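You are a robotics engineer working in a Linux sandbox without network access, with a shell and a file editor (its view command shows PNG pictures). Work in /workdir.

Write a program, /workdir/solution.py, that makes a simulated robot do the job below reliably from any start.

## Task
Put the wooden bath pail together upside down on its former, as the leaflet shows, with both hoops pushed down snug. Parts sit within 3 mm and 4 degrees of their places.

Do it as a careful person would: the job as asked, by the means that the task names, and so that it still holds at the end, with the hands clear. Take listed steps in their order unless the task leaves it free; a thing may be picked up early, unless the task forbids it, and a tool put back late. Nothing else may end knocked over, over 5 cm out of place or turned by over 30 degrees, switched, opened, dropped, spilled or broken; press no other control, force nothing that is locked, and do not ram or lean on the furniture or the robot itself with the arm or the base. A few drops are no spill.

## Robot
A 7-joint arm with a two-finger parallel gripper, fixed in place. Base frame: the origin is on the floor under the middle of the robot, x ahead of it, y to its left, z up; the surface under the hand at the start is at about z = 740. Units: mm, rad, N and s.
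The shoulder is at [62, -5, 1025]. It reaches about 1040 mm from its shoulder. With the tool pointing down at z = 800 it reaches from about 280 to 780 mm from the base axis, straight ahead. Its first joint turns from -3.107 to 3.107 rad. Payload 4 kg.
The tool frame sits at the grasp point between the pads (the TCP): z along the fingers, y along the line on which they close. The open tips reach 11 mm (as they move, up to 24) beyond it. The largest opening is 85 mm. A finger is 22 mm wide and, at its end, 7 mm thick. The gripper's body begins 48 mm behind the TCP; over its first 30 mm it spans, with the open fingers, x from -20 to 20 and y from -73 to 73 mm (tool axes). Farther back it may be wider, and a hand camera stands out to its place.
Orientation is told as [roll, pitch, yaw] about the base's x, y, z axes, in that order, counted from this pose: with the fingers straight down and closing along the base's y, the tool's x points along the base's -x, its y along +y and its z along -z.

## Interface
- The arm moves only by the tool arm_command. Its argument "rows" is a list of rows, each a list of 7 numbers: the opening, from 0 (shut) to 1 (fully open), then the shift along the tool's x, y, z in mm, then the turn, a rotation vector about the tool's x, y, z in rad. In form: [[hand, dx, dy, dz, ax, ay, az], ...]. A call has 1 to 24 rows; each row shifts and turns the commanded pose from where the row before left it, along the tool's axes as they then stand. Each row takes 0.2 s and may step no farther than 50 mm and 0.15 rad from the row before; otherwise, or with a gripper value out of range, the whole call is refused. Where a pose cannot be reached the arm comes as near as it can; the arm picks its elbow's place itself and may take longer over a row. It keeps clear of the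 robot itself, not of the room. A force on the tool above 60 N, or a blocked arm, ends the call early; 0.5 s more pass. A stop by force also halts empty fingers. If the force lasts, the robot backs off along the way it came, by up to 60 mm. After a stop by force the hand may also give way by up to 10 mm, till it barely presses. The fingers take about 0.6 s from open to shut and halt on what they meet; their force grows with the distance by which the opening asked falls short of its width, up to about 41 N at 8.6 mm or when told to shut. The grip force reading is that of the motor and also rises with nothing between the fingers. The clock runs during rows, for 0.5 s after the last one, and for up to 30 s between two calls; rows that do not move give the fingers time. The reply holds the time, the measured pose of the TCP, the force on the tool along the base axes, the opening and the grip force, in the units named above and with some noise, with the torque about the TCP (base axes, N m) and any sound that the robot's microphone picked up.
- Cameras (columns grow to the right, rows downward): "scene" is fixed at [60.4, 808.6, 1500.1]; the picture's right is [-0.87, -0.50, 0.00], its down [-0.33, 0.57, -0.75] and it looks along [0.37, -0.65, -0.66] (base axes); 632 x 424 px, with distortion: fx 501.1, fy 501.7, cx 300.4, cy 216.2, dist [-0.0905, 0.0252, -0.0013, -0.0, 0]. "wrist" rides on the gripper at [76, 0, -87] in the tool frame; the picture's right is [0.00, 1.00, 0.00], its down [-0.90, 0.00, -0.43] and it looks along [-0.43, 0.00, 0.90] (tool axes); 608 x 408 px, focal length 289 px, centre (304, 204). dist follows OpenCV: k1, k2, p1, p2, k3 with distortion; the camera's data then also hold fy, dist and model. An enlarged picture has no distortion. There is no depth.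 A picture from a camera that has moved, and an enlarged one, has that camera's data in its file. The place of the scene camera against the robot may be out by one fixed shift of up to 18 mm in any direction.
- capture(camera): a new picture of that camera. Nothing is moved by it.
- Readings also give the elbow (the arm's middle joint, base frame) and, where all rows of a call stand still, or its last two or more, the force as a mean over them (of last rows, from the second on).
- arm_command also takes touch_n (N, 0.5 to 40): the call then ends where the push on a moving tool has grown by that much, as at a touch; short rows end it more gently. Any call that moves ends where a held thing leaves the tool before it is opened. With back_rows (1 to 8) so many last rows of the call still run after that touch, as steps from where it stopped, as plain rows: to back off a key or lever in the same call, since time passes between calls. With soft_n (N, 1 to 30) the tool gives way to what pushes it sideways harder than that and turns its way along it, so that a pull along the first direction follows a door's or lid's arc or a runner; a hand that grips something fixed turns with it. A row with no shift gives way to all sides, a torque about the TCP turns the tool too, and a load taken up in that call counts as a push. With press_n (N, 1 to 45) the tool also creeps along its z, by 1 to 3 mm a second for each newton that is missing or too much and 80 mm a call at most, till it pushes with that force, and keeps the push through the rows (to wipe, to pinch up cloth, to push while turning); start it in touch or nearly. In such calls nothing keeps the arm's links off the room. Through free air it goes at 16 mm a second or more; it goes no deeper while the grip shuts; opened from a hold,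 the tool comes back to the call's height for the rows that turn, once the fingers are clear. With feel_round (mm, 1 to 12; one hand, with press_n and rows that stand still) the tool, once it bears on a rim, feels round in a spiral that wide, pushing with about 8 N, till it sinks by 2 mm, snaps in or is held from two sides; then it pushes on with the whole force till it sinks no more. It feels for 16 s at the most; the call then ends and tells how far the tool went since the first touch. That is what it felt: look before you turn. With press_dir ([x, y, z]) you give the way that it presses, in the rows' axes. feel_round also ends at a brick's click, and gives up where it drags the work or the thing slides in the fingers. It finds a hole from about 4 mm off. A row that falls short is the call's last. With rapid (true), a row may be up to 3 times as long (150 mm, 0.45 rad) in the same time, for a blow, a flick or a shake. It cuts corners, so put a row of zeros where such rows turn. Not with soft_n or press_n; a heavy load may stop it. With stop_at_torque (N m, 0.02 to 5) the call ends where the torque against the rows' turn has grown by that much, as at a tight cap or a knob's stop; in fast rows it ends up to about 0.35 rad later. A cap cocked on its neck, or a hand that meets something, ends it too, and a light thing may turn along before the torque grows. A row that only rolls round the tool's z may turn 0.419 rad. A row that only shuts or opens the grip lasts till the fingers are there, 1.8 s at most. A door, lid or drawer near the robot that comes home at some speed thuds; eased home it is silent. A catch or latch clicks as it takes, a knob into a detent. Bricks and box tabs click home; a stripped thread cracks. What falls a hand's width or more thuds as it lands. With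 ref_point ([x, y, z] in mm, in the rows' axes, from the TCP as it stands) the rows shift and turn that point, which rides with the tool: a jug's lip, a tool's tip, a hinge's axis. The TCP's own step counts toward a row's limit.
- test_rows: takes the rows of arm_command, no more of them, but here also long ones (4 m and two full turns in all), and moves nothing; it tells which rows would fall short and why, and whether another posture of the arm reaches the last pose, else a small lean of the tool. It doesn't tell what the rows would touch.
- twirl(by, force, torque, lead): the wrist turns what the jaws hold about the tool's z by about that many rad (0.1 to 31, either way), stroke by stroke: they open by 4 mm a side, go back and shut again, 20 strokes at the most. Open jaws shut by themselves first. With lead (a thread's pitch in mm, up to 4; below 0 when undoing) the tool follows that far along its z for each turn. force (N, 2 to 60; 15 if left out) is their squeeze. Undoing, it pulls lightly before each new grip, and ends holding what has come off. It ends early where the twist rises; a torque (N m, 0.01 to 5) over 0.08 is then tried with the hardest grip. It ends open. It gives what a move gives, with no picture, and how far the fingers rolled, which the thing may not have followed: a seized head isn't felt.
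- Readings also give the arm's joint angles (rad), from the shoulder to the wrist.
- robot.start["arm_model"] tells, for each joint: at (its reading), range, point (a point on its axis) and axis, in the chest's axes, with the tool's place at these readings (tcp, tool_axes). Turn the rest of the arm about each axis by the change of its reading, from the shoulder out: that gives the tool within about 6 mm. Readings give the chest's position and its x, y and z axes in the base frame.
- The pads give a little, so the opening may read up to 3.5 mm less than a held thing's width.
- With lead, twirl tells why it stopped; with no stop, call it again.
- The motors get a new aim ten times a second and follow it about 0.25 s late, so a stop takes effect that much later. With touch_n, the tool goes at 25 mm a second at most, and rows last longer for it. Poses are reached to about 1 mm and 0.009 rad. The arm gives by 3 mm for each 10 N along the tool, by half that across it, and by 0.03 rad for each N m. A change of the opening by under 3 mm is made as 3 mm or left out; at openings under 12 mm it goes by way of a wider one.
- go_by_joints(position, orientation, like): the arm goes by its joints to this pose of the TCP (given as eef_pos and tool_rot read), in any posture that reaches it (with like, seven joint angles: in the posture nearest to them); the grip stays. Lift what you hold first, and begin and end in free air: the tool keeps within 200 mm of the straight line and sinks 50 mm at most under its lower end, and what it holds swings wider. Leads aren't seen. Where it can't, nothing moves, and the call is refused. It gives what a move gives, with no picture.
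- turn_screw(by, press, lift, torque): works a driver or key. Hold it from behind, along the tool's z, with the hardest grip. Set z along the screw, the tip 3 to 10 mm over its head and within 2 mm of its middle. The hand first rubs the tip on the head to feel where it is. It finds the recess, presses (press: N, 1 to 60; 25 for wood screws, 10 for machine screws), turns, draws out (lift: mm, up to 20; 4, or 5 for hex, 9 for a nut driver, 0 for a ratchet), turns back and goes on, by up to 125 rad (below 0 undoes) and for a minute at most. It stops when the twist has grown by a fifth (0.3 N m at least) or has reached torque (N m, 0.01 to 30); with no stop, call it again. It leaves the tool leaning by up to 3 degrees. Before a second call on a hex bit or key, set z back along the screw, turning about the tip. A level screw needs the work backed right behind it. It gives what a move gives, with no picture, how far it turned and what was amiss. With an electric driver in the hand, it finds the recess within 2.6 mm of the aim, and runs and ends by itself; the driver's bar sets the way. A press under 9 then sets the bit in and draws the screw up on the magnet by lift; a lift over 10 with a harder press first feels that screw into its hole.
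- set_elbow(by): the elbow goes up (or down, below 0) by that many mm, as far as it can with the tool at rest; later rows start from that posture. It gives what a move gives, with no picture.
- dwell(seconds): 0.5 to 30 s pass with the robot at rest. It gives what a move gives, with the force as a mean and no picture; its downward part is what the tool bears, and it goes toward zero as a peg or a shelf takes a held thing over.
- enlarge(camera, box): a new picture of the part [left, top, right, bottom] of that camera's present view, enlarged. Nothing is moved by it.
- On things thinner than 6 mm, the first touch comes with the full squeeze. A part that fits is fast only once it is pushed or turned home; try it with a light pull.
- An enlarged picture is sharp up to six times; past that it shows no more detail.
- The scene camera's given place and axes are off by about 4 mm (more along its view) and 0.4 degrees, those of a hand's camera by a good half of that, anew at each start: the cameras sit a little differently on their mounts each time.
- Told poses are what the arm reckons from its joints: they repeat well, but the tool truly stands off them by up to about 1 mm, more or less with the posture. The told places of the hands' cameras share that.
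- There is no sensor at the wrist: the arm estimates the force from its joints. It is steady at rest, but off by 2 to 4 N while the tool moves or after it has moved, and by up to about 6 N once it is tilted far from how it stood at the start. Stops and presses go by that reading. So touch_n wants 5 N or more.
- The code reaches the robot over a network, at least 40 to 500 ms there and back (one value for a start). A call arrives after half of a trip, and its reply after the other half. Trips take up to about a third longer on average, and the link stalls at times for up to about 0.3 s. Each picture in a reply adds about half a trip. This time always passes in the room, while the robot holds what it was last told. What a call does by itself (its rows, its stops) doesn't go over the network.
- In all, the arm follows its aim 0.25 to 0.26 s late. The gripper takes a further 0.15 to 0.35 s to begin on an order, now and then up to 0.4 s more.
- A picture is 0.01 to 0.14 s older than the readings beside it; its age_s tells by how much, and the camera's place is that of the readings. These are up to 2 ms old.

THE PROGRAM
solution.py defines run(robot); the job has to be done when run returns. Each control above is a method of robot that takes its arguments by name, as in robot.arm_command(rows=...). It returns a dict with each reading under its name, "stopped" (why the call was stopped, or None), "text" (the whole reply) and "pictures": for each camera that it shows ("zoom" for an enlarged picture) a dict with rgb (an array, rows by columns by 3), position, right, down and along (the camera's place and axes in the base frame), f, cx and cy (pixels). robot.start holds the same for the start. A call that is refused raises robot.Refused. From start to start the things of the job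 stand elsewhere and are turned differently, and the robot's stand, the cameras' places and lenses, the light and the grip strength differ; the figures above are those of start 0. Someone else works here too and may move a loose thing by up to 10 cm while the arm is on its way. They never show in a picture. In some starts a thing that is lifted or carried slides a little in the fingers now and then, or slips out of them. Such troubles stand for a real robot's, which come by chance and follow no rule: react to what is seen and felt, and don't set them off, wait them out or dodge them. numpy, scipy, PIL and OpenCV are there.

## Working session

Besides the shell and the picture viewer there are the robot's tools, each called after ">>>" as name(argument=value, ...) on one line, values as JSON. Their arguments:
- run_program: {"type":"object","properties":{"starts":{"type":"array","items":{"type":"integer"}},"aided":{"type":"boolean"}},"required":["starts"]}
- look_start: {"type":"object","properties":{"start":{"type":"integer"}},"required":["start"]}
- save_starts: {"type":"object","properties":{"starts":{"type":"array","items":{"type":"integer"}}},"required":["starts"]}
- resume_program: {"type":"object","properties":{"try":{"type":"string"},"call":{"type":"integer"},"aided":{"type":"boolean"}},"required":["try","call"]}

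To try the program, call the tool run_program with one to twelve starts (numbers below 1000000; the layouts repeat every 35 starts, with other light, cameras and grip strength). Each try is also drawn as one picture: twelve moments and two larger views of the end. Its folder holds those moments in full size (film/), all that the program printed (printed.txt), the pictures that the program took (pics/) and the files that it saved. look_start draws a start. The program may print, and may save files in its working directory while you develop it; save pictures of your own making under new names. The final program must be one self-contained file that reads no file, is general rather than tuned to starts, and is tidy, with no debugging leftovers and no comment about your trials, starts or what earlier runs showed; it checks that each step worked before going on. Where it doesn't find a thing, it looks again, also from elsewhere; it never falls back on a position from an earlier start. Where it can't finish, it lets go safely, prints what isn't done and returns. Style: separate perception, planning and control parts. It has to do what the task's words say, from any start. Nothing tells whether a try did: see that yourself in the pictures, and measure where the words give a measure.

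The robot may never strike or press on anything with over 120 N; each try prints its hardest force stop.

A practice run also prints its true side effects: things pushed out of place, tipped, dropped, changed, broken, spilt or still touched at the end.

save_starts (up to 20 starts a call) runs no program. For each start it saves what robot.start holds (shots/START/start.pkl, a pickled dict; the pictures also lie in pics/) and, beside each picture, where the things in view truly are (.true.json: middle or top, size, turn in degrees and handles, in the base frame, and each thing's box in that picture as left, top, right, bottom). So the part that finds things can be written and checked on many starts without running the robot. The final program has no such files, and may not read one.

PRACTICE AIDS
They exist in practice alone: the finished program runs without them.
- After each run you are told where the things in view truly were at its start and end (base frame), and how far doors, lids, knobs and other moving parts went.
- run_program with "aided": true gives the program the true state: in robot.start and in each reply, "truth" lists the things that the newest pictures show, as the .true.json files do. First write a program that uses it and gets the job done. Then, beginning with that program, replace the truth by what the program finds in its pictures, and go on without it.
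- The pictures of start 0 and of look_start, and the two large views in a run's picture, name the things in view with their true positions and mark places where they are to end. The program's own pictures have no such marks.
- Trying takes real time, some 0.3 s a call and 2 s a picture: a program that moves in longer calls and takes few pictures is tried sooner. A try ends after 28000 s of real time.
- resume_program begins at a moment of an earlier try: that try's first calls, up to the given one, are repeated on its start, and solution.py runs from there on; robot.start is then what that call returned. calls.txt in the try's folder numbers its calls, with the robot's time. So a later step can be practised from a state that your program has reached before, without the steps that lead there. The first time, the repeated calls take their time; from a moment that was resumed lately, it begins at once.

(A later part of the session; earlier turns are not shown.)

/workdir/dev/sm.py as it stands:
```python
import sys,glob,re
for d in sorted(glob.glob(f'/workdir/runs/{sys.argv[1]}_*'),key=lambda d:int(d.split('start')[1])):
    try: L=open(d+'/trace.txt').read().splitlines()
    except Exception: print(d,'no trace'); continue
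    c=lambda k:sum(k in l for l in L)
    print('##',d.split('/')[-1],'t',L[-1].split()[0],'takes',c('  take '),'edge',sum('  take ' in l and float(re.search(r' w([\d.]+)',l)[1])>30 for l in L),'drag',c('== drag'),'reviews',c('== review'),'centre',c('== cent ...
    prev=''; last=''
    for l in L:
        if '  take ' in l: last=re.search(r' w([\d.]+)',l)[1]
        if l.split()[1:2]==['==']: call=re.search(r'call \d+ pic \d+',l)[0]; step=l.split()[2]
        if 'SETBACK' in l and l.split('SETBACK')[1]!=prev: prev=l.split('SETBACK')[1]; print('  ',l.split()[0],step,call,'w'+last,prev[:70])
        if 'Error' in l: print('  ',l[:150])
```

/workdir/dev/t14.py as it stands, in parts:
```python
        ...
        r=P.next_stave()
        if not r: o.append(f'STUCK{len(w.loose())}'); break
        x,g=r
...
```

```bash
cd /workdir && cat src/a_base.py src/b_kit.py src/c_see.py
```

```text
"""Puts the wooden bath pail together upside down on its former.

The order is the leaflet's: the bottom goes on the former, ten staves go round it one beside
the other, then the thin hoop and the broad hoop are laid over them and pushed down.
Staves that lie about are first stood up in the rack. Units are mm, rad, N and s.
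"""
from contextlib import suppress
from dataclasses import dataclass
from functools import cached_property, lru_cache, partial
from itertools import combinations, islice, product

import cv2
import numpy as np
from scipy.ndimage import gaussian_filter1d
from scipy.spatial.transform import Rotation

# =============================================================================================
# Geometry
# =============================================================================================

X, Y, Z = np.eye(3)
deg = np.radians


def unit(v):
    v = np.asarray(v, float)
    return v / np.maximum(np.linalg.norm(v, axis=-1, keepdims=True), 1e-12)


def rot(vector):
    return Rotation.from_rotvec(vector).as_matrix()


def rotvec(matrix):
    return Rotation.from_matrix(matrix).as_rotvec()


def heading(angle):
    """Level unit vectors at these angles from the base's x."""
    angle = np.asarray(angle, float)
    return np.stack([np.cos(angle), np.sin(angle), np.zeros_like(angle)], -1)


def bearing(v):
    return np.arctan2(v[..., 1], v[..., 0])


def wrap(angle):
    return (angle + np.pi) % (2 * np.pi) - np.pi


def angle_between(a, b):
    return np.arccos(np.clip(np.sum(unit(a) * unit(b), -1), -1, 1))


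class Pose:
    """A rigid placement: origin p and axes R (columns)."""

    def __init__(self, p=(0, 0, 0), R=None):
        self.p = np.array(p, float)
        self.R = np.eye(3) if R is None else np.array(R, float)

    @staticmethod
    def from_axes(p, y, z):
        """The pose with this z axis, and its y axis as near to y as can be."""
        z = unit(z)
        x = unit(np.cross(y, z))
        return Pose(p, np.column_stack([x, np.cross(z, x), z]))

    def __matmul__(self, other):
        return Pose(self.R @ other.p + self.p, self.R @ other.R)

    def inv(self):
        return Pose(-self.R.T @ self.p, self.R.T)

    def apply(self, points):
        return np.asarray(points, float) @ self.R.T + self.p

    def local(self, points):
        return (np.asarray(points, float) - self.p) @ self.R

    def shifted(self, v):
        return Pose(self.p + v, self.R)

    def turned(self, vector, about=None):
        about = self.p if about is None else np.asarray(about, float)
        turn = rot(vector)
        return Pose(about + turn @ (self.p - about), turn @ self.R)

    def towards(self, other, share):
        turn = rotvec(other.R @ self.R.T)
        return Pose(self.p + share * (other.p - self.p), rot(share * turn) @ self.R)

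    def gap(self, other):
        """Distance and angle to the other pose."""
        return np.linalg.norm(other.p - self.p), np.linalg.norm(rotvec(other.R @ self.R.T))

    x = property(lambda self: self.R[:, 0])
    y = property(lambda self: self.R[:, 1])
    z = property(lambda self: self.R[:, 2])


def signed_distance(*gaps):
    """The distance from a body, given how far outside it a point lies in directions at right angles."""
    gaps = np.stack(gaps)
    return np.sqrt((np.maximum(gaps, 0) ** 2).sum(0)) + np.minimum(gaps.max(0), 0)


class Solid:
    """A body into which place() maps the unit cube; faces lists the (axis, side) that bound it."""

    def sample(self, fixed, step, ends, least=4):
        """Cube coordinates about a step apart, with those of the fixed (axis, side) pairs held."""
        ticks = []
        for length in self.lengths:
            count = max(int(np.ceil(length / step)), 1 if ends else least)
            ticks.append(np.linspace(0, 1, count + 1) if ends else (np.arange(count) + 0.5) / count)
        for axis, side in fixed:
            ticks[axis] = [float(side)]
        return np.stack(np.meshgrid(*ticks), -1).reshape(-1, 3)

    def skin(self, step):
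        return np.vstack([self.place(self.sample([face], step, True)) for face in self.faces])

    def edges(self, step, least):
        """For points on the edges: the place, the tangent and the normals of the two faces."""
        found = []
        for one, other in combinations(self.faces, 2):
            if one[0] != other[0]:
                cube = self.sample([one, other], step, False, least)
                points = self.place(cube)
                ways = [unit(self.place(cube + 1e-4 * e) - points) for e in np.eye(3)]
                normals = [(2 * side - 1) * unit(np.cross(ways[axis - 2], ways[axis - 1]))
                           for axis, side in (one, other)]
                found.append(np.stack([points, ways[3 - one[0] - other[0]], *normals], 1))
        return np.vstack(found)

    @cached_property
    def bounds(self):
        points = self.skin(max(self.lengths) / 40)
        return points.min(0), points.max(0)

    def crossed(self, starts, ways):
        """Which of these rays go through the body."""
        walls = (np.array(self.bounds)[:, None] - starts) / np.where(np.abs(ways) < 1e-9, 1e-9, ways)
        enter, leave = np.maximum(walls.min(0).max(1), 1.5), walls.max(0).min(1)
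        hit = leave > enter
        if hit.any():
            along = np.linspace(enter[hit], leave[hit], 22)[1:-1, :, None]
            hit[hit] = (self.distance(starts[hit] + along * ways[hit]) < -0.1).any(0)
        return hit


class Box(Solid):
    faces = list(product(range(3), (0, 1)))

    def __init__(self, x, y, z):
        self.low, self.high = np.sort(np.array([x, y, z], float)).T
        self.lengths = self.high - self.low

    def place(self, cube):
        return self.low + cube * self.lengths

    def distance(self, points):
        return signed_distance(*np.moveaxis(np.maximum(self.low - points, points - self.high), -1, 0))


class Round(Solid):
    """A cone, a conical ring or a sector of one; radii are given at its lower and upper end."""

    def __init__(self, z, outer, inner=(0, 0), half_angle=np.pi, axis_x=0.0):
        self.z, self.outer, self.inner = z, outer, inner
        self.half_angle, self.axis = half_angle, axis_x * X
        self.lengths = outer[0] - inner[0], 2 * half_angle * outer[0], z[1] - z[0]
        self.faces = [(0, 1), (2, 0), (2, 1)]
        if any(inner):
            self.faces.append((0, 0))
        if half_angle < np.pi:
            self.faces += [(1, 0), (1, 1)]

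    def radii(self, share):
        return [low + share * (high - low) for low, high in (self.inner, self.outer)]

    def place(self, cube):
        across, around, up = cube.T
        inner, outer = self.radii(up)
        radius, z = inner + across * (outer - inner), self.z[0] + up * self.lengths[2]
        return self.axis + radius[:, None] * heading((2 * around - 1) * self.half_angle) + z[:, None] * Z

    def distance(self, points):
        x, y, z = np.moveaxis(points - self.axis, -1, 0)
        inner, outer = self.radii(np.clip((z - self.z[0]) / self.lengths[2], 0, 1))
        radius = np.hypot(x, y)
        gaps = [np.maximum(inner - radius, radius - outer) if any(self.inner) else radius - outer,
                np.maximum(self.z[0] - z, z - self.z[1])]
        if self.half_angle < np.pi:
            gaps.append(np.abs(y) * np.cos(self.half_angle) - x * np.sin(self.half_angle))
        return signed_distance(*gaps)


class Shape:
    """The solids that make up a kind of thing. Edges lower than foot are not looked for; the others
    are looked for at points a step apart, and at no fewer than least."""

    def __init__(self, name, solids, step=5.0, foot=-np.inf, least=4):
        self.name, self.solids, self.step, self.foot, self.least = name, solids, step, foot, least

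    @cached_property
    def edges(self):
        edges = np.vstack([solid.edges(self.step, self.least) for solid in self.solids])
        return edges[edges[:, 0, 2] > self.foot]

    @cached_property
    def skin(self):
        return np.vstack([solid.skin(self.step) for solid in self.solids])

    @cached_property
    def core(self):
        return np.vstack([solid.place(solid.sample([(0, 0.5)], self.step, False)) for solid in self.solids])

    @cached_property
    def bounds(self):
        corners = np.vstack([solid.bounds for solid in self.solids])
        return corners.min(0), corners.max(0)


@dataclass(eq=False)
class Thing:
    """A shape at a place; support is the share of its edges that the pictures bore out."""
    shape: Shape
    pose: Pose
    support: float = 0.0

    def at(self, pose):
        return Thing(self.shape, pose, self.support)

    def distance(self, points, limit=25.0):
        """Signed distances of the points, cut off at the limit."""
        local = self.pose.local(points)
        result = np.full(local.shape[:-1], limit)
        low, high = self.shape.bounds
        near = ((local > low - limit) & (local < high + limit)).all(-1)
        if near.any():
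            result[near] = np.min([solid.distance(local[near]) for solid in self.shape.solids], 0)
        return np.minimum(result, limit)

    def hides(self, points, eye):
        starts = self.pose.local(points)
        ways = unit(self.pose.local(eye) - starts)
        return np.any([solid.crossed(starts, ways) for solid in self.shape.solids], 0)


# =============================================================================================
# The kit of parts and the robot's hand
# =============================================================================================

TABLE_Z = 740.0
BOARD = 6.0                     # thickness of the boards that the parts lie on
SLOPE = np.tan(deg(5))          # of the former, the staves and the hoops
STAVES = 10
PITCH = 2 * np.pi / STAVES

# The former's origin is in the middle of it, level with the floor of the groove for the staves.
FORMER_TOP, FORMER_FOOT = 80.0, 18.0
FORMER = Shape("former", [Round((0, FORMER_TOP), (80.35, 73.35)),
                          Round((-FORMER_FOOT, 5), (104.9, 104.9), (92.6, 92.6)),
                          Round((-FORMER_FOOT, 0), (93, 93))], step=7, foot=2)
BOTTOM_RADIUS = 73.2
BOTTOM = Shape("bottom", [Round((0, 10), (BOTTOM_RADIUS, 72.3))], step=6)
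PEDESTAL_RADIUS, PEDESTAL_HEIGHT = 42.5, 40.0
PEDESTAL = Shape("pedestal", [Round((-PEDESTAL_HEIGHT, 0), (PEDESTAL_RADIUS, PEDESTAL_RADIUS))])

# A stave's x points out of the pail and its z to the narrow end; the pail's axis is at -STAVE_RADIUS.
STAVE_RADIUS = 79.3
STAVE_WALL = Round((-50, 50), (89.9, 81.15), (80.9, 72.15), deg(17.8), -STAVE_RADIUS)
STAVE = Shape("stave", [STAVE_WALL], step=4.6)
HELD_STAVE = Shape("stave", [STAVE_WALL], least=20)         # in the fingers, its short edges tell the most
PAIL = Shape("former", [*FORMER.solids[1:], Round((0, 100), STAVE_WALL.outer, STAVE_WALL.inner)], step=7, foot=2)
ALONG_STAVE, OUT_OF_STAVE = unit([-SLOPE, 0, 1]), unit([1, 0, SLOPE])

# A hoop's origin is level with its lower edge. HOOP_SEATS holds that edge's height on the former when snug.
THIN_HOOP = Shape("thin hoop", [Round((0, 12), (91.0, 88.7), (87.35, 86.3))], step=6, foot=5)
BROAD_HOOP = Shape("broad hoop", [Round((0, 20), (87.0, 84.0), (83.35, 81.6))], step=6, foot=5)
HOOP_SEATS = {THIN_HOOP: 19.5, BROAD_HOOP: 63.5}
PAIL_RADIUS = 88.9              # at the foot of the staves, when a hoop has drawn them together

# The rack's origin is in the middle of its board's upper face. Staves lean on the tall rails.
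TALL_RAILS, RAIL_WIDTH, RAIL_HEIGHT = (-128.0, -68.0), 8.0, 30.0
RACK = Shape("rack", [Box((-160, 160), (-165, 165), (-BOARD, 0))]
             + [Box((-157.5, 157.5), (y + off - RAIL_WIDTH / 2, y + off + RAIL_WIDTH / 2), (0, height))
                for y in TALL_RAILS for off, height in ((0, RAIL_HEIGHT), (-24.7, 12))], step=14, foot=-1)

RACK_PLACES = [Pose((x, y - 8.8, 50), rot(-np.pi / 2 * Z)) for y in TALL_RAILS for x in 63.0 * np.arange(-2, 3)]
TRAY = Shape("hoop board", [Box((-135, 135), (-165, 165), (-BOARD, 0))], step=14, foot=-1)

# The room behind the former, where the leaflet stands, is kept out of. Its origin is the former's.
BACKGROUND = Shape("background", [Box((225 + 22 * k, 700), (-330, 330), (-18, 25 + 50 * k)) for k in range(6)], step=50)
COLUMN = Thing(Shape("robot", [Round((TABLE_Z, 1200), (110, 110))], step=50), Pose((60, 0, 0)))

TOOL_DOWN = np.diag([-1.0, 1.0, -1.0])
MAX_OPENING = 85.0
PAD_HALF_WIDTH = 11.0


def tip_reach(width):
    """How far the fingertips stand beyond the TCP at this opening."""
    return np.sqrt(57.5 ** 2 - (width / 2 - 5.5) ** 2) - 33.0


@lru_cache(maxsize=None)
def fingers(opening):
    """Pads, finger bones and linkage in the tool's frame."""
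    gap, tip = opening / 2, tip_reach(opening)
    parts = [(PAD_HALF_WIDTH, 0, 7, 37.5, 0), (7.5, 7, 14, 40, 6), (19.5, 0, 20, 50, 37), (19.5, 4, 32, 66, 44)]
    boxes = [Box((-x, x), (side * (gap + inner), side * (gap + outer)), (tip - back, tip - front))
             for side in (-1, 1) for x, inner, outer, back, front in parts]
    span = 64 + 6 * opening / MAX_OPENING
    return Shape("fingers", boxes + [Box((-20, 20), (-span, span), (-95, tip - 86)),
                                     Box((-20, 20), (-42, 42), (-95, -50))])


@lru_cache(maxsize=None)
def hand_points(opening):
    """Points all over the fingers, the gripper, its camera and the wrist, in the tool's frame."""
    body = [Round((-135, -85), (40, 40)), Round((-360, -135), (47, 47)), Box((-53, -30), (-17, 17), (-121, -84)),
            Box((64, 98), (-15, 15), (-135, -84)), Box((35, 80), (-45, 45), (-170, -135))]
    return np.vstack([solid.skin(4 if solid.high[2] > 0 else 12) for solid in fingers(opening).solids]
                     + [solid.skin(18) for solid in body])


# =============================================================================================
# Perception: pictures
# =============================================================================================

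class Camera:
    """The wrist camera: where it is told to sit on the tool, and by how much it truly sits otherwise."""

    def __init__(self, picture, tool):
        self.told = tool.inv() @ self.told_pose(picture)
        self.error = Pose()
        self.focal, self.centre = picture["f"], np.array([picture["cx"], picture["cy"]])
        self.size = np.array(picture["rgb"].shape[1::-1])
        self.board_hue = None       # as this camera shows it in this light; pale wood is yellower

    @staticmethod
    def told_pose(picture):
        return Pose.from_axes(picture["position"], picture["down"], picture["along"])

    @property
    def sight(self):
        """The line, in the tool's axes, to the middle of what the fingers leave free of the picture."""
        return self.told.R @ unit([0, -0.12, 1])

    def aimed(self, R, target, distance):
        """The tool pose with these axes that has the target on that line."""
        return Pose(target - R @ (self.told.p + distance * self.sight), R)

    def box_around(self, points, tool):
        """The part of the picture to enlarge so as to see these points."""
        local = (tool @ self.told @ self.error).local(points)
        pixels = local[:, :2] / np.maximum(local[:, 2:], 20) * self.focal + self.centre
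        low, high = np.clip([pixels.min(0) - 8, pixels.max(0) + 8], 0, self.size)
        half = self.size / 2 * np.clip(((high - low) / self.size).max(), 0.2, 1)
        middle = np.clip((low + high) / 2, half, self.size - half)
        return [int(round(edge)) for edge in (*(middle - half), *(middle + half))]


class View:
    """One picture of the wrist camera, with the place from which it was taken."""

    def __init__(self, picture, camera, opening):
        self.camera, self.told, self.opening = camera, Camera.told_pose(picture), opening
        self.focal, self.centre = picture["f"], np.array([picture["cx"], picture["cy"]]) - 0.5
        self.colour = picture["rgb"].astype(np.float32)
        self.size = np.array(self.colour.shape[1::-1])
        self.tool = self.told @ camera.told.inv()
        self.fingers = Thing(fingers(round(opening)), self.tool)
        self.load = []          # what the fingers held, where it hides other things

    pose = property(lambda self: self.told @ self.camera.error)

    def project(self, points):
        local = self.pose.local(points)
        return local[..., :2] / np.maximum(local[..., 2:], 1) * self.focal + self.centre

    def frames(self, points, border=4):
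        pixels = self.project(points)
        return ((pixels > border) & (pixels < self.size - 1 - border)).all(-1)

    @staticmethod
    def read(image, pixels):
        return cv2.remap(image, pixels.astype(np.float32), None, cv2.INTER_LINEAR, borderMode=cv2.BORDER_REPLICATE)

    def open_part(self, things):
        """1 for the pixels that look past the fingers, their load and these things."""
        mask = np.ones(self.colour.shape[:2], np.float32)
        bodies = [self.tool.apply(list(product(*zip(box.low - 1.5, box.high + 1.5)))) for box in self.fingers.shape.solids]
        for points in bodies + [thing.pose.apply(thing.shape.skin) for thing in (*self.load, *things)]:
            cv2.fillConvexPoly(mask, cv2.convexHull(np.clip(self.project(points), -1e4, 1e4).astype(np.int32)), 0)
        mask[[0, -1]] = mask[:, [0, -1]] = 0
        return mask

    @cached_property
    def channels(self):
        return np.moveaxis(cv2.GaussianBlur(self.colour, (0, 0), 0.8) + 3, 2, 0)

    @property
    def hue(self):
        """Of each reddish pixel, in degrees, less what comes of its brightness."""
        red, green, blue = self.channels
        return 60 * (green - blue + 1) / (np.maximum(red - blue, 0) + 1) - 0.04 * green

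    def likeness(self, material):
        """From 0 to 1, how much each pixel looks like an edge, copper, dark wood, pale wood or lit pale wood."""
        red, green, blue = self.channels
        if material == "edge":
            return cv2.GaussianBlur(np.minimum(np.hypot(*np.gradient(green + blue)) / 25, 1), (0, 0), 1.2)
        warmth = np.log(red / green)
        if material in ("copper", "dark"):
            return np.interp(warmth, (0.45, 0.85) if material == "copper" else (0.08, 0.22), (0, 1)).astype(np.float32)
        likeness = np.interp(warmth, (0.16, 0.26), (1, 0)) * np.interp(green, (125, 180), (0, 1))
        if material == "pale":
            yellow = np.interp(self.hue - self.camera.board_hue, (2.5, 5.3), (0, 1)) * np.interp(green, (40, 70), (0, 1))
            likeness = np.maximum(likeness, cv2.morphologyEx(yellow, cv2.MORPH_OPEN, np.ones((3, 3), np.uint8)))
        return (likeness * np.interp(warmth, (-0.08, -0.02), (0, 1))).astype(np.float32)

    def material(self, material, things=()):
        """Two layers: the likeness of what is seen past the fingers and the things, and 1 for those pixels."""
        mask = self.open_part(things)
        return np.dstack([self.likeness(material) * mask, mask])

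    @cached_property
    def pale_wood(self):
        return self.material("pale")

    def visible_edges(self, thing, others):
        """Which of the thing's edge points can be seen, and are not run together with another edge."""
        edges = thing.shape.edges
        points = thing.pose.apply(edges[:, 0])
        sight = unit(thing.pose.local(self.pose.p) - edges[:, 0])
        facing = np.sort(np.einsum("nij,nj->ni", edges[:, 2:], sight), 1)
        seen = self.frames(points) & (facing[:, 1] > 0.1) & (np.abs(np.sum(edges[:, 1] * sight, 1)) < 0.97)
        seen &= (facing[:, 0] < 0.03) | (facing[:, 0] > 0.12)
        for other in (self.fingers, thing, *self.load, *others):
            if seen.any():
                seen[seen] = ~other.hides(points[seen], self.pose.p)
        return seen

    def find_edges(self, points, tangents, reach):
        """Looks across each edge point for the edge in the picture, up to about reach mm away.

        Returns how far it lies, in mm; the direction in space along which that is measured;
        how clear the edge is, from 0 to 1; and the pixels per mm."""
        pose = self.pose
        local = pose.local(points)
        pixels, scale = self.project(points), self.focal / local[:, 2]
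        along = unit(self.project(points + 0.1 * tangents) - pixels)
        across = along[:, ::-1] * [1, -1]
        width = np.clip(reach * scale, 1.2, 40)[:, None]
        count = int(2 * (1.6 * width.max() + 3))
        steps = np.arange(-count, count + 1) * 0.5
        line = pixels[:, None] + across[:, None] * steps[:, None]
        profile = sum(self.read(self.colour, line + k * along[:, None]) for k in (-1.6, 0, 1.6)) / 3
        slope = 2 * np.sqrt((gaussian_filter1d(profile, 1.7, 1, order=1) ** 2).mean(2))
        before, peak, after = slope[:, :-2], slope[:, 1:-1], slope[:, 2:]
        clearness = np.where((peak >= before) & (peak > after), peak ** 2 / (peak ** 2 + 7.0 ** 2), 0)
        merit = clearness * peak ** 0.3 * np.exp(-0.5 * (steps[1:-1] / width) ** 2)
        best = np.arange(len(points)), merit.argmax(1)
        bend = np.minimum(before[best] - 2 * peak[best] + after[best], -1e-6)
        offset = steps[1:-1][best[1]] + 0.25 * np.clip((before[best] - after[best]) / bend, -2, 2)
        way = np.column_stack([across, -np.sum(across * local[:, :2], 1) / local[:, 2]]) @ pose.R.T
        return offset / scale, way, clearness[best], scale


# =============================================================================================
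# Perception: fitting known shapes to the edges in pictures
# =============================================================================================

FREE = (30, 30, 30, 0.5, 0.5, 0.5)          # how far a guess may be off: mm along and rad about three axes
FREE_ROUND = (30, 30, 30, 0.3, 0.3, 1e-5)
ON_TOP = (30, 30, 0.05, 1e-5, 1e-5, 0.5)
ON_TOP_ROUND = (30, 30, 0.05, 1e-5, 1e-5, 1e-5)
FAR, NEAR = (7, 5, 3.5, 2.5, 1.5, 1, 0.7), (2.5, 1.5, 1, 0.7)       # mm within which edges are sought, turn by turn


def fit(guess, views, slack=FREE, reaches=FAR, others=(), axes=np.eye(3), calibrate=False):
    """The thing moved to where its edges meet those in the views. slack is counted along the axes
    (columns); others may hide parts of it. With calibrate, the camera's error is fitted as well."""
    thing, camera = guess.at(guess.pose), views[0].camera
    edges = guess.shape.edges
    frame = np.kron(np.eye(2), axes)
    stiffness = np.zeros((12, 12))
    stiffness[:6, :6] = frame / np.square(slack) @ frame.T
    stiffness[6:, 6:] = np.diag(1 / np.square([2.5, 2.5, 3.5, 0.004, 0.004, 0.004]) if calibrate else np.full(6, 1e14))
    for turn, reach in enumerate(reaches):
        if turn in (0, len(reaches) // 2):
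            seen = [view.visible_edges(thing, others) for view in views]
        rows = []
        for view, shown in zip(views, seen):
            if shown.any():
                points = thing.pose.apply(edges[shown, 0])
                offset, way, clearness, scale = view.find_edges(points, edges[shown, 1] @ thing.pose.R.T, reach)
                eye = view.pose
                rows.append(np.column_stack([way, np.cross(points - thing.pose.p, way), -way @ eye.R,
                                             -np.cross(points - eye.p, way) @ eye.R, offset, clearness, scale]))
        if sum(map(len, rows)) < 12:
            return Thing(guess.shape, guess.pose, 0.0)
        rows = np.vstack(rows)
        J, (offset, clearness, scale) = rows[:, :12], rows[:, 12:].T
        moved = np.r_[thing.pose.p - guess.pose.p, rotvec(thing.pose.R @ guess.pose.R.T),
                      calibrate * camera.error.p, calibrate * rotvec(camera.error.R)]
        noise, step = np.hypot(0.3, 0.35 / scale), np.zeros(12)
        for spread in (0.8 * reach, 0.5 * reach, 0.3 * reach, 0.3 * reach):
            weight = 0.15 * clearness / noise ** 2 / (1 + ((offset - J @ step) / np.maximum(noise, spread)) ** 2) ** 1.5
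            step = np.linalg.solve((J.T * weight) @ J + stiffness, (J.T * weight) @ offset - stiffness @ moved)
        thing.pose = thing.pose.turned(step[3:6]).shifted(step[:3])
        if calibrate:
            camera.error = camera.error @ Pose(step[6:9], rot(step[9:]))
    thing.support = float(np.mean(clearness * np.exp(-0.5 * ((offset - J @ step) / (1.4 * noise)) ** 2)))
    return thing


def best_of(things):
    return max(things, key=lambda thing: thing.support)


def polish(thing, views, slack=FREE, others=(), tries=6):
    """Shakes a fit out of wrong pairings of edges by fitting again from places close by."""
    chance = np.random.default_rng(0)
    for _ in range(tries):
        shift, turn = np.split(chance.normal(size=6) * np.minimum(slack, [1.6] * 3 + [0.025] * 3), 2)
        thing = best_of([thing, fit(thing.at(thing.pose.turned(turn).shifted(shift)), views, slack, NEAR, others)])
    return thing
```

```bash
cd /workdir && cat src/d_find.py src/e_kin.py
```

```text
# =============================================================================================
# Perception: finding things
# =============================================================================================

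# The support from which a fit is believed.
SURE_STAVE, LIKELY_STAVE, SURE_ROUND, SURE_FORMER, SURE_BOARD = 0.53, 0.36, 0.45, 0.3, 0.2
SURE_HELD = {STAVE: 0.45, BOTTOM: 0.45, THIN_HOOP: 0.3, BROAD_HOOP: 0.3}


class Search:
    """Slides outlines of things over a part of the table, where views show a material outside known things."""

    def __init__(self, views, material, middle, half, step, known=()):
        self.step, self.levels = step, {}
        self.ticks = [m + step * np.arange(-int(h / step), int(h / step) + 1)
                      for m, h in zip(middle, np.broadcast_to(half, 2))]
        self.images = [(view, view.material(material, known)) for view in views]

    def level(self, z, margin):
        """The material's likeness at this height, as the mean of the views."""
        z = 3 * round(z / 3)
        if (z, margin) not in self.levels:
            x, y = (t[0] + self.step * np.arange(-margin, len(t) + margin) for t in self.ticks)
            grid = np.stack(np.meshgrid(x, y, [z], indexing="ij"), -1)[:, :, 0]
            total = sum(view.read(image, view.project(grid)) for view, image in self.images)
            self.levels[z, margin] = total[..., 0] / (total[..., 1] + 0.25)
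        return self.levels[z, margin]

    def run(self, shape, poses, count, apart, inset=3.5, outset=3.5):
        """Guesses of where the shape stands in one of the poses, shifted level; the likeliest first."""
        margin = int((np.linalg.norm(np.abs(shape.bounds).max(0)) + outset) / self.step) + 1
        size = [len(t) for t in self.ticks]
        best, which = np.full(size, -1.0, np.float32), np.zeros(size, int)
        for index, pose in enumerate(poses):
            upward = shape.edges[:, 2:] @ pose.R[2] > 0.45
            outline = np.flatnonzero(upward.sum(1) == 1)
            outline = outline[::len(outline) // (30 if len(poses) > 200 else 120) + 1]
            outward = np.where(upward[outline, :1], shape.edges[outline, 3], shape.edges[outline, 2])
            score = np.zeros(size, np.float32)
            for offset, tally in ((-inset, np.add), (outset, np.subtract)):
                for x, y, z in pose.apply(shape.edges[outline, 0] + offset * outward):
                    i, j = margin + round(x / self.step), margin + round(y / self.step)
                    tally(score, self.level(z, margin)[i:i + size[0], j:j + size[1]], out=score)
            score /= len(outline)
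            which[score > best] = index
            np.maximum(best, score, out=best)
        guesses = []
        while len(guesses) < count and best.max() > 0.05:
            i, j = np.unravel_index(best.argmax(), size)
            x, y = self.ticks[0][i], self.ticks[1][j]
            guesses.append(Thing(shape, poses[which[i, j]].shifted([x, y, 0]), float(best[i, j])))
            best[np.hypot(self.ticks[0][:, None] - x, self.ticks[1] - y) < apart] = -1
        return guesses


def resting(shape, R, z):
    """The pose over the origin in which the shape, turned by R, rests at height z."""
    return Pose(Z * (z - (shape.skin @ R[2]).min()), R)


def overlap(one, other):
    """How deep the one thing would stick in the other."""
    return -other.distance(one.pose.apply(np.vstack([one.shape.skin, one.shape.core])), 1.0).min()


def depth_in(thing, others):
    """How deep the thing would stick in the table or in one of the others."""
    return max([TABLE_Z - thing.pose.apply(thing.shape.skin)[:, 2].min()] + [overlap(thing, other) for other in others])


def fits_in(thing, others):
    return depth_in(thing, others) < 2.9


def find_former(views, middle, half):
    guesses = Search(views, "dark", middle, half, 3).run(FORMER, [resting(FORMER, np.eye(3), TABLE_Z)], 4, 30, 6, 6)
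    return best_of([fit(guess, views, ON_TOP_ROUND) for guess in guesses] + [Thing(FORMER, Pose())])


def find_board(shape, views, middle, half, others):
    """The rack or the hoop board. It is tried every way round, and so once more on the best fit's outline."""
    poses = [resting(shape, rot(Z * yaw), TABLE_Z) for yaw in deg(np.arange(0, 180, 2.5))]
    search = Search(views, "dark", middle, half, 5, others)
    guesses, found = search.run(Shape("board", shape.solids[:1], step=14), poses, 4, 20, 7, 7), Thing(shape, Pose())
    for reaches in (FAR, FAR[2:]):
        found = best_of([found] + [fit(Thing(shape, guess.pose.turned(Z * quarter)), views, ON_TOP, reaches, others)
                                   for guess in guesses for quarter in deg([0, 90, 180, 270])])
        guesses = [found]
    return found


def hue_of(boards, views):
    """The middling hue of the boards' wood."""
    points = np.vstack([board.pose.apply(board.shape.solids[0].skin(14)) for board in boards])[None]
    layers = [view.read(np.dstack([view.hue, view.material("dark")]), view.project(points))[0] for view in views]
    hue, dark, _ = np.vstack(layers).T
    return np.median(hue[dark >= 0.9 * dark.max()])


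def fit_round(guess, views, others):
    """The bottom or a hoop, fitted from a rough guess. A hoop counts only if the other one fits worse."""
    thing = fit(fit(guess, views, ON_TOP_ROUND, FAR, others), views, FREE_ROUND, FAR[2:], others)
    thing = polish(thing, views, FREE_ROUND, others, 10)
    if guess.shape not in HOOP_SEATS:
        return thing
    rival = next(shape for shape in HOOP_SEATS if shape is not guess.shape)
    around = [other for other in others if other.shape is not rival]
    instead = fit(Thing(rival, thing.pose), views, (30, 30, 1, 0.02, 0.02, 1e-5), FAR, around)
    if instead.support > thing.support + 0.05 or not fits_in(thing, [other for other in others if other.shape is FORMER]):
        thing.support = 0.0
    return thing


def find_round(shape, views, middle, half, others):
    """The bottom or a hoop: lying level on something, or else cocked on the former or leaning on the table."""
    hoop = shape in HOOP_SEATS
    search = Search(views, "copper" if hoop else "pale", middle, half, 2 if hoop else 3)
    floor, axes = TABLE_Z + BOARD / 2, heading(deg(np.arange(0, 360, 20)))
    top = TABLE_Z + FORMER_FOOT + (100 if hoop else FORMER_TOP)
    rest = TABLE_Z + (FORMER_FOOT + HOOP_SEATS[shape] if hoop else BOARD + PEDESTAL_HEIGHT)
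    level = [Pose(Z * z) for z in (floor, rest, top)]
    aslant = ([Pose(Z * (top - 84 * np.sin(tilt)), rot(axis * tilt)) for tilt in deg([8, 15, 23]) for axis in axes]
              + [resting(shape, rot(axis * tilt), floor) for tilt in deg([8, 18, 30, 42, 54, 64, 73]) for axis in axes])
    found = Thing(shape, Pose())
    for poses, apart in ((level, 30), (level, 8), (aslant, 8), (aslant, 30)):
        for guess in search.run(shape, poses, 4, apart, *((1.2, 9) if hoop else (5, 5))):
            found = best_of([found, fit_round(guess, views, others)])
        if found.support > SURE_ROUND:
            break
    return found


def find_on_pail(shape, views, former):
    """A hoop round the staves, from the line where copper gives way to wood in views from the side."""
    around, z = heading(deg(np.arange(0, 360, 10))), np.arange(-20, 160, 0.25)
    wall = former.pose.p + around[:, None] * (PAIL_RADIUS - SLOPE * z)[:, None] + z[:, None] * Z
    copper, weight = np.zeros((2, *wall.shape[:2]))
    for view in views:
        facing = np.clip(np.sum(unit(view.pose.p - wall) * around[:, None], -1) - 0.25, 0, 1)
        facing *= view.read(view.open_part(()), view.project(wall))
        copper += facing * view.read(view.likeness("copper"), view.project(wall))
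        weight += facing
    edge = -15 * gaussian_filter1d(copper, 6, 1, order=1)
    height = shape.bounds[1][2]
    tops = HOOP_SEATS[shape] + height + np.arange(-12, 38, 0.25)
    tilts = np.array(list(product(np.arange(-0.24, 0.241, 0.008), repeat=2)))
    lines = tops[:, None, None] - PAIL_RADIUS * tilts @ around[:, :2].T
    scores = edge[np.arange(len(around)), np.searchsorted(z, lines)].sum(2)
    top, tilt = np.unravel_index(scores.argmax(), scores.shape)
    pose = Pose.from_axes(former.pose.p + (tops[top] - height) * Z, Y, (*tilts[tilt], 1))
    return Thing(shape, pose, scores.max() / (weight[:, np.searchsorted(z, tops[top])].sum() + 0.5))


def stave_flips(stave):
    """The stave as it is, turned end for end, turned over, and both; each with the same upper outline."""
    turns = (0 * X, np.pi * OUT_OF_STAVE, np.pi * ALONG_STAVE, np.pi * Y)
    flips = [stave.pose @ Pose().turned(turn, [0.2, 0, 0]) for turn in turns]
    return [stave.at(pose) for pose in flips]


def paleness(points, views, others):
    """The share of the points at which the views show pale wood, as far as the others do not hide them."""
    tally = np.full(2, len(points) / 15)
    for view in views:
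        hidden = np.any([other.hides(points, view.pose.p) for other in others], 0)
        tally += (view.read(view.pale_wood, view.project(points)[None])[0] * ~hidden[..., None]).sum(0)
    return tally[0] / tally[1]


def judged(stave, views, others):
    """The fitted stave, with less support where the views show no pale wood or it would stick in something.
    One that stands on a board counts for more if its upper end is pale, as its faces may be in the shade."""
    pose = stave.pose
    weight = min(paleness(pose.apply(STAVE.core[::5]), views, others) / 0.55, 1)
    if abs(pose.z[2]) > 0.98 and abs(pose.p[2] - TABLE_Z - BOARD - 50) < 3:
        end = STAVE_WALL.place(np.array([(0.5, around, pose.z[2] > 0) for around in np.linspace(0.1, 0.9, 9)]))
        weight = max(weight, np.interp(paleness(pose.apply(end), views, others), (0.4, 0.75), (0, 1.15)))
    return Thing(STAVE, pose, stave.support * weight - 0.1 * max(depth_in(stave, others) - 1.2, 0))


def settle_stave(stave, views, others):
    """The best fit about the stave. It may be flipped, and one that is not upright may lie slid or rolled, too."""
    jolts = [(0, 0)] if stave.pose.z[2] > 0.95 else [(0, 0), (12, 0), (-12, 0), (0, 0.16), (0, -0.16)]
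    best = Thing(STAVE, stave.pose)
    for _ in range(3):
        fits = [fit(flip.at(flip.pose @ Pose(along * Z, rot(roll * Z))), views, FREE, FAR[1:], others)
                for flip in stave_flips(best) for along, roll in jolts]
        seen = max(fits, key=lambda seen: judged(seen, views, others).support)
        before, best = best, best_of([best] + [judged(one, views, others)
                                               for one in (seen, polish(seen, views, FREE, others, 3))])
        if best.support < before.support + 0.04 or best.support > 0.8:
            break
    return best


def stave_poses(leans, lifts, rolls=(0,), turn=360):
    """Poses of a stave over the origin, turned every way, at these lifts over a board."""
    return [resting(STAVE, rot(Z * deg(yaw)) @ rot(Y * deg(lean)) @ rot(Z * deg(roll)), TABLE_Z + BOARD + lift)
            for lean, lift, roll, yaw in product(leans, lifts, rolls, range(0, turn, 6))]


def guess_staves(views, material, middle, half, count, others):
    """Rough poses of staves that are not among the others: standing, leaning, lying flat or on a long edge."""
    search = Search(views, material, middle, half, 2.5, [thing for thing in others if thing.shape in (STAVE, BOTTOM)])
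    more = min(count, 4) + 2
    upright = (search.run(STAVE, stave_poses([0], [0, 12]), count + 2, 20)
               + search.run(STAVE, stave_poses([-30, -20, -10, 15, 25, 35], [0]), more, 20))
    lying = (search.run(STAVE, stave_poses([95], [-6, 0, 6, 12, 21, 30], turn=180), more, 14)
             + search.run(STAVE, stave_poses([48, 60, 72, 84], [0, 8]), more, 14)
             + search.run(STAVE, stave_poses([90], [0], [-90, -60, -35, 35, 60], 180), more, 14))
    return upright + [flip for guess in lying for flip in stave_flips(guess)]


def guess_on_former(views, world):
    """Rough poses of staves that stand in the groove, or lie on top of the former, pale on pale."""
    top = FORMER_FOOT + FORMER_TOP + 10 - BOARD
    search = Search(views, "edge", world.one(FORMER).pose.p[:2], 75, 2)
    lying = search.run(STAVE, stave_poses([85, 95], [top, top + 6, top + 10], turn=180), 8, 8, 0, 5)
    groove = [Thing(STAVE, world.on_former(STAVE_RADIUS, angle, 50)) for angle in deg(np.arange(0, 360, 6))]
    return ([guess for guess in groove if fits_in(guess, world.all(STAVE))]
            + [flip for guess in lying for flip in stave_flips(guess)])


def sift_staves(guesses, views, count, others, sure):
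    """Up to count staves that the views bear out, fitted from the guesses."""
    fits, found, failures = [fit(guess, views, FREE, FAR, others) for guess in guesses], [], 0
    while len(found) < count and failures < 3:
        around = (*found, *others)
        fits = [stave for stave in fits if stave.support > 0.25 and depth_in(stave, around) < 6]
        if not fits:
            break
        first = max(fits, key=lambda stave: judged(stave, views, around).support)
        fits.remove(first)
        stave = settle_stave(first, views, around)
        if stave.support > sure and fits_in(stave, around):
            found.append(stave)
            fits = [fit(other, views, FREE, NEAR, (stave, *around)) if 15 < other.pose.gap(stave.pose)[0] < 110
                    else other for other in fits]
        else:
            failures += 1
    return found


def find_staves(views, middle, half, count, others, guesses=(), sure=SURE_STAVE):
    """Up to count staves; each one that is found makes the search for the rest easier."""
    found = sift_staves(guesses, views, count, others, sure)
    for material in ("lit", "pale"):
        while len(found) < count:
            around, missing = (*found, *others), count - len(found)
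            guesses = guess_staves(views, material, middle, half, missing, around)
            more = sift_staves(guesses, views, missing, around, sure)
            if not more:
                break
            found += more
    return found


def fit_shaken(stave, views, others):
    """The best fit of an upright stave that may have slid along its groove or rail, or come to lean a little."""
    slides = [Pose().turned(Z * turn, -STAVE_RADIUS * X) for turn in deg([3, -3, 6, -6, 10, -10])]
    leans = [Pose().turned(Y * turn, -50 * Z) for turn in deg([3, -3, 6, -6])]
    return best_of(judged(fit(stave.at(stave.pose @ move), views, FREE, FAR[2:], others), views, others)
                   for move in slides + leans)


def find_again(stave, views, others):
    """The stave as new views show it, or None. It is believed to have moved only if that fits clearly better."""
    firm = judged(fit(stave, views, (1, 1, 0.5, 0.01, 0.01, 0.02), NEAR, others), views, others)
    free = judged(polish(fit(stave, views, FREE, FAR[2:], others), views, FREE, others, 2), views, others)
    upright = stave.pose.z[2] > 0.99
    if not upright or free.support < 0.7:
        free = best_of([free, fit_shaken(stave, views, others) if upright else settle_stave(free, views, others)])
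    if free.support > max(firm.support + 0.06, SURE_STAVE) and fits_in(free, others):
        return free
    return firm if firm.support > (LIKELY_STAVE if upright else SURE_STAVE) else None


def find_board_again(board, views, others, far=False):
    """The board as new views show it, close to where it was or far off; it is believed to have moved only if
    that fits clearly better."""
    firm = fit(board, views, (0.5, 0.5, *ON_TOP[2:5], 0.003), NEAR, others)
    if far:
        free = find_board(board.shape, views, board.pose.p[:2], 140, others)
        return free if free.support > max(firm.support + 0.06, SURE_BOARD) else board
    if firm.support > 0.45:
        return board
    free = best_of([fit(board.at(board.pose @ Pose((x, y, 0))), views, ON_TOP, FAR, others)
                    for x, y in product((-20, 0, 20), range(-24, 25, 8))])
    return free if free.support > max(firm.support + 0.1, 0.4) else board


def find_in_hand(held, view, others):
    """The held thing as the view shows it; it may have slid or turned between the pads."""
    guess = Thing(HELD_STAVE if held.shape is STAVE else held.shape, held.pose)
    axes, pads = view.tool.R, view.tool.apply(17 * Z)
    firm = [fit(guess.at(held.pose.shifted(view.tool.z * out)),
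                [view], (0.4, 0.3, 0.4 + out, 0.007, 0.007, 0.007), NEAR, others, axes) for out in (0, 2, 4)]
    widest = 100 if held.shape is BOTTOM else 32 if view.opening > 30 else 16
    turned = [fit(guess.at(held.pose.turned(view.tool.y * turn, pads).shifted(view.tool.z * out)),
                  [view], (4, 0.6, 4, 0.03, 0.06, 0.02), FAR[2:], others, axes)
              for turn, out in product(deg(np.arange(-widest, widest + 1, 4)), (0, 4))]

    def merit(seen):
        slide, turn = np.linalg.norm(seen.pose.apply(held.pose.local(pads)) - pads), seen.pose.gap(held.pose)[1]
        return (seen.support - 0.5 * min(turn, 0.25) - 0.12 * turn / deg(widest) - 0.012 * slide
                - 0.05 * (seen in turned))

    seen = max(firm + turned, key=merit)
    return Thing(held.shape, seen.pose, seen.support)


class World:
    """Where everything is believed to be."""

    def __init__(self):
        self.things = []
        self.phase = -np.pi / 2     # the bearing of the first stave's place from the former's middle

    def all(self, *shapes):
        return [thing for thing in self.things if thing.shape in shapes]

    def one(self, shape):
        return next(iter(self.all(shape)), None)

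    def but(self, *things):
        return [thing for thing in self.things if thing not in things]

    def put(self, thing, instead=None):
        """Notes the thing, in place of what was known of it."""
        self.things = self.but(instead if thing.shape is STAVE else self.one(thing.shape)) + [thing]
        return thing

    def forget(self, *things):
        self.things = self.but(*things)

    def obstacles(self, *but):
        return self.but(*but) + self.bounds()

    def bounds(self):
        """What hems in the room for the job."""
        return [COLUMN] + [Thing(BACKGROUND, former.pose) for former in self.all(FORMER)]

    def front(self):
        """The x at which the boards begin; the table's edge is just short of it."""
        return min(board.pose.apply(board.shape.skin)[:, 0].min() for board in self.all(RACK, TRAY))

    def off_centre(self, thing):
        return (thing.pose.p - self.one(FORMER).pose.p) * [1, 1, 0]

    def radius(self, thing):
        return np.linalg.norm(self.off_centre(thing))

    def height(self, thing):
        return thing.pose.p[2] - self.one(FORMER).pose.p[2]

    def on_former(self, radius, angle, height):
        return Pose(self.one(FORMER).pose.p + radius * heading(angle) + height * Z, rot(Z * angle))

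    def shift_former(self, shift):
        """Notes that the former, with all that is on it, stands elsewhere."""
        for thing in [thing for thing in self.things if self.radius(thing) < 90]:
            thing.pose = thing.pose.shifted(shift)

    def hooped(self):
        """Whether there is a hoop on the pail, in any way."""
        return any(self.radius(hoop) < 60 and self.height(hoop) > 0 for hoop in self.all(*HOOP_SEATS))

    def round_staves(self, hoop):
        """Whether the hoop's lower edge has gone past the staves' ends all round."""
        return self.radius(hoop) < 8 and self.height(hoop) + PAIL_RADIUS * angle_between(hoop.pose.z, Z) < 95

    def in_groove(self):
        """The staves that stand properly in the groove, with their bearings counted in places from the first."""
        places = {}
        for stave in self.all(STAVE):
            angle = bearing(self.off_centre(stave))
            off = self.on_former(STAVE_RADIUS, angle, 50).inv() @ stave.pose
            if abs(off.p[0]) < 3 and abs(off.p[2]) < 1.8 and off.z[2] > np.cos(deg(3)) and off.x[0] > np.cos(deg(6)):
                places[stave] = (angle - self.phase) / PITCH
        return places

    def align(self):
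        """Turns the places to where the staves in the groove stand."""
        places = np.array(list(self.in_groove().values()))
        self.phase += np.angle(np.exp(2j * np.pi * places).sum()) / STAVES

    def seated(self):
        """The staves that stand at their places, by the numbers of those."""
        return {round(place) % STAVES: stave for stave, place in self.in_groove().items() if abs(place - round(place)) < 0.1}

    def loose(self):
        seated = self.seated().values()
        return [stave for stave in self.all(STAVE) if stave not in seated]

    def next_place(self):
        """The place of the next stave; in a gap it lies midway between the neighbours."""
        seated = self.seated()
        number = min(set(range(STAVES)) - set(seated))
        beside = [seated.get((number + side) % STAVES) for side in (-1, 1)]
        angle = bearing(sum(unit(self.off_centre(stave)) for stave in beside)) if all(beside) else self.phase + number * PITCH
        return self.on_former(STAVE_RADIUS, angle, 50)


# =============================================================================================
# Planning: the arm
# =============================================================================================

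class Kinematics:
    """The arm's chain from the robot's own model; all methods take many postures at once."""

    def __init__(self, start):
        model = start["arm_model"]
        chest = Pose(start["chest position"], np.array(start["chest axes"]).T)
        self.at = np.array(model["at"])
        self.low, self.high = np.array(model["range"]).T
        self.points = chest.apply(model["point"])
        self.axes = unit(np.array(model["axis"]) @ chest.R.T)
        self.tool = chest @ Pose(model["tcp"], rot(rotvec(np.array(model["tool_axes"]).T)))
        self.cross = np.array([np.cross(np.eye(3), a) for a in self.axes])
        tip, turn, points, _ = self.forward(np.zeros((1, 7)))
        self.upright = turn[0]
        self.shoulder = np.array([*points[0, 0, :2], points[0, 1, 2]])
        self.upper_arm, self.forearm = np.diff(points[0, [1, 3, 5], 2])
        self.hand = tip[0, 2] - points[0, 5, 2]

    def forward(self, q):
        """Tool positions and axes, and each joint's point and axis."""
        turn = np.tile(np.eye(3), (len(q), 1, 1))
        shift = np.zeros((len(q), 3))
        points, axes = np.empty((2, len(q), 7, 3))
        for j in range(7):
            points[:, j] = turn @ self.points[j] + shift
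            axes[:, j] = turn @ self.axes[j]
            a = (q[:, j] - self.at[j])[:, None, None]
            K = self.cross[j]
            turn = turn @ (np.eye(3) + np.sin(a) * K + (1 - np.cos(a)) * (K @ K))
            shift = points[:, j] - turn @ self.points[j]
        return turn @ self.tool.p + shift, turn @ self.tool.R, points, axes

    def drawn_in(self, tool):
        """The pose, shifted level towards the robot as far as the arm's length asks."""
        wrist = tool.p - self.hand * tool.z - self.shoulder
        most = np.sqrt(max((0.99 * (self.upper_arm + self.forearm)) ** 2 - wrist[2] ** 2, 0))
        return tool.shifted(unit(wrist * [1, 1, 0]) * min(most - np.hypot(*wrist[:2]), 0))

    def raised(self, tool, body, floor):
        """The pose, raised till the body is above the floor."""
        lift = floor - tool.apply(body)[:, 2].min()
        return self.drawn_in(tool.shifted(Z * lift)) if lift > 0 else tool

    def seeds(self, p, R):
        """Elbow-up postures close to the poses, with the wrist's first joint near its middle."""
        wrist = p - self.hand * R[:, :, 2] - self.shoulder
        a, b = self.upper_arm, self.forearm
        reach = np.clip(np.linalg.norm(wrist, axis=1), abs(a - b) + 1, a + b - 1)
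        q = np.zeros((len(p), 7))
        q[:, 0] = bearing(wrist)
        q[:, 3] = np.arccos((reach ** 2 - a ** 2 - b ** 2) / (2 * a * b))
        q[:, 1] = (np.arctan2(np.hypot(wrist[:, 0], wrist[:, 1]), wrist[:, 2])
                   - np.arctan2(b * np.sin(q[:, 3]), a + b * np.cos(q[:, 3])))
        arm = Rotation.from_euler("ZY", np.column_stack([q[:, 0], q[:, 1] + q[:, 3]])).as_matrix()
        M = arm.transpose(0, 2, 1) @ R @ self.upright.T
        sign = np.where(M[:, 0, 2] < -1.5 * np.abs(M[:, 1, 2]), -1.0, 1.0)
        q[:, 4] = -np.arctan2(sign * M[:, 1, 2], sign * M[:, 0, 2])
        q[:, 5] = sign * np.arccos(np.clip(M[:, 2, 2], -1, 1))
        q[:, 6] = -np.arctan2(sign * M[:, 2, 1], -sign * M[:, 2, 0])
        return q

    def solve(self, p, R, q, rounds=8):
        """Postures near q that reach the poses, and whether they do so with room to spare."""
        room = np.array([0.2, 0.15, 0.2, 0.16, 0.2, 0.06, 0.15])
        ease = np.array([1, 1, 0.4, 1, 1, 1, 1])[:, None]
        q = np.clip(q, self.low + room, self.high - room)
        for _ in range(rounds):
            tip, turn, points, axes = self.forward(q)
            error = np.hstack([(p - tip) / 300, rotvec(R @ turn.transpose(0, 2, 1))])
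            J = np.concatenate([np.cross(axes, tip[:, None] - points) / 300, axes], 2)
            normal = J.transpose(0, 2, 1) @ (ease * J) + 3e-4 * np.eye(6)
            step = (ease * J @ np.linalg.solve(normal, error[:, :, None]))[:, :, 0]
            step /= np.maximum(1, np.abs(step).max(1, keepdims=True) / 0.4)
            q = np.clip(q + step, self.low + room, self.high - room)
        return q, np.linalg.norm(error, axis=1) < 0.003

    def follow(self, paths):
        """Postures along each of many equally long lists of poses, and which lists can be followed."""
        good = np.ones(len(paths), bool)
        track = []
        for poses in zip(*paths):
            p, R = np.array([a.p for a in poses]), np.array([a.R for a in poses])
            q, reached = self.solve(p, R, track[-1] if track else self.seeds(p, R))
            good &= reached
            track.append(q)
        return np.stack(track, 1), good

    def swing(self, start, end, joints, end_joints, body, floor):
        """Poses from start to end as the joints turn evenly, raised to keep the body above the floor."""
        share = np.linspace(0, 1, 41)
        p, R, _, _ = self.forward(joints + share[:, None] * (end_joints - joints))
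        first, last = (Pose(p[k], R[k]).inv() @ pose for k, pose in ((0, start), (-1, end)))
        poses = [Pose(*model) @ first.towards(last, s) for *model, s in zip(p, R, share)]
        lowest = np.array([pose.apply(body)[:, 2].min() for pose in poses])
        level = np.minimum(floor, np.minimum(lowest[0] + 1000 * share, lowest[-1] + 1000 * (1 - share)))
        return [self.raised(pose, body, height) for pose, height in zip(poses, level - 1e-6)]


def turning_time(joints, others):
    """About how long the arm takes from one posture to the others."""
    return (np.abs(others - joints) * [2.6, 2.6, 1.5, 2.2, 1.4, 1.8, 1.4]).max(-1)
```

```bash
cd /workdir && sed -e "s/if not r: o.append(f'STUCK{len(w.loose())}'); break/if not r: x=w.loose()[0]; print(x.pose.p,x.pose.R.round(2),depth_in(x,w.but(x)),[(t.shape.name,round(overlap(x,t),1)) for t in w.but(x) if overlap(x,t)>-1],w.one(RACK).pose.p); break/" dev/t14.py > dev/q11.py && python3 dev/q11.py "[29]" | cut -c1-300; python3 dev/sm.py 029 | cut -c1-250 | grep -A6 239 | head -20
```

```text
[512.01 344.17 750.86] [[-0.25 -0.96 -0.11]
 [ 0.1   0.08 -0.99]
 [ 0.96 -0.26  0.08]] 2.7900087835260887 [('rack', np.float64(2.8))] [543.39 474.46 746.  ]
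29 B L14:150/150/201^205 sL39:150/150/205^146 sL39:150/150/256^146 sL39:145/145/288^148 sL39:145/145/288^147 sL39:115/115/256^148 sL39:137/137/205^152 EL14:246/194/194^149 EL14:194/96/96^149 sL39:145/145/153^155 EL39:162/162/194^152 EL14:194/123/123^155 sL39:150/121/121^150 EL14:160/160/194^145 EL14
## 029_start239 t 1156 takes 21 edge 8 drag 1 reviews 16 centre 1 joints 0
## 029_start243 t 1610 takes 23 edge 6 drag 0 reviews 26 centre 1 joints 0
   324 set_stave_down call 148 pic 48 w9.3  the stave has not gone down into the groove
   442 set_stave_down call 220 pic 71 w9.3  the stave slipped out of the fingers
   1178 set_stave_down call 548 pic 170 w9.3  the stave has not gone down into the groove
   1195 set_stave_down call 559 pic 173 w9.3  something is in the way
   1221 put_back call 577 pic 175 w9.3  the stave slipped out of the fingers
```

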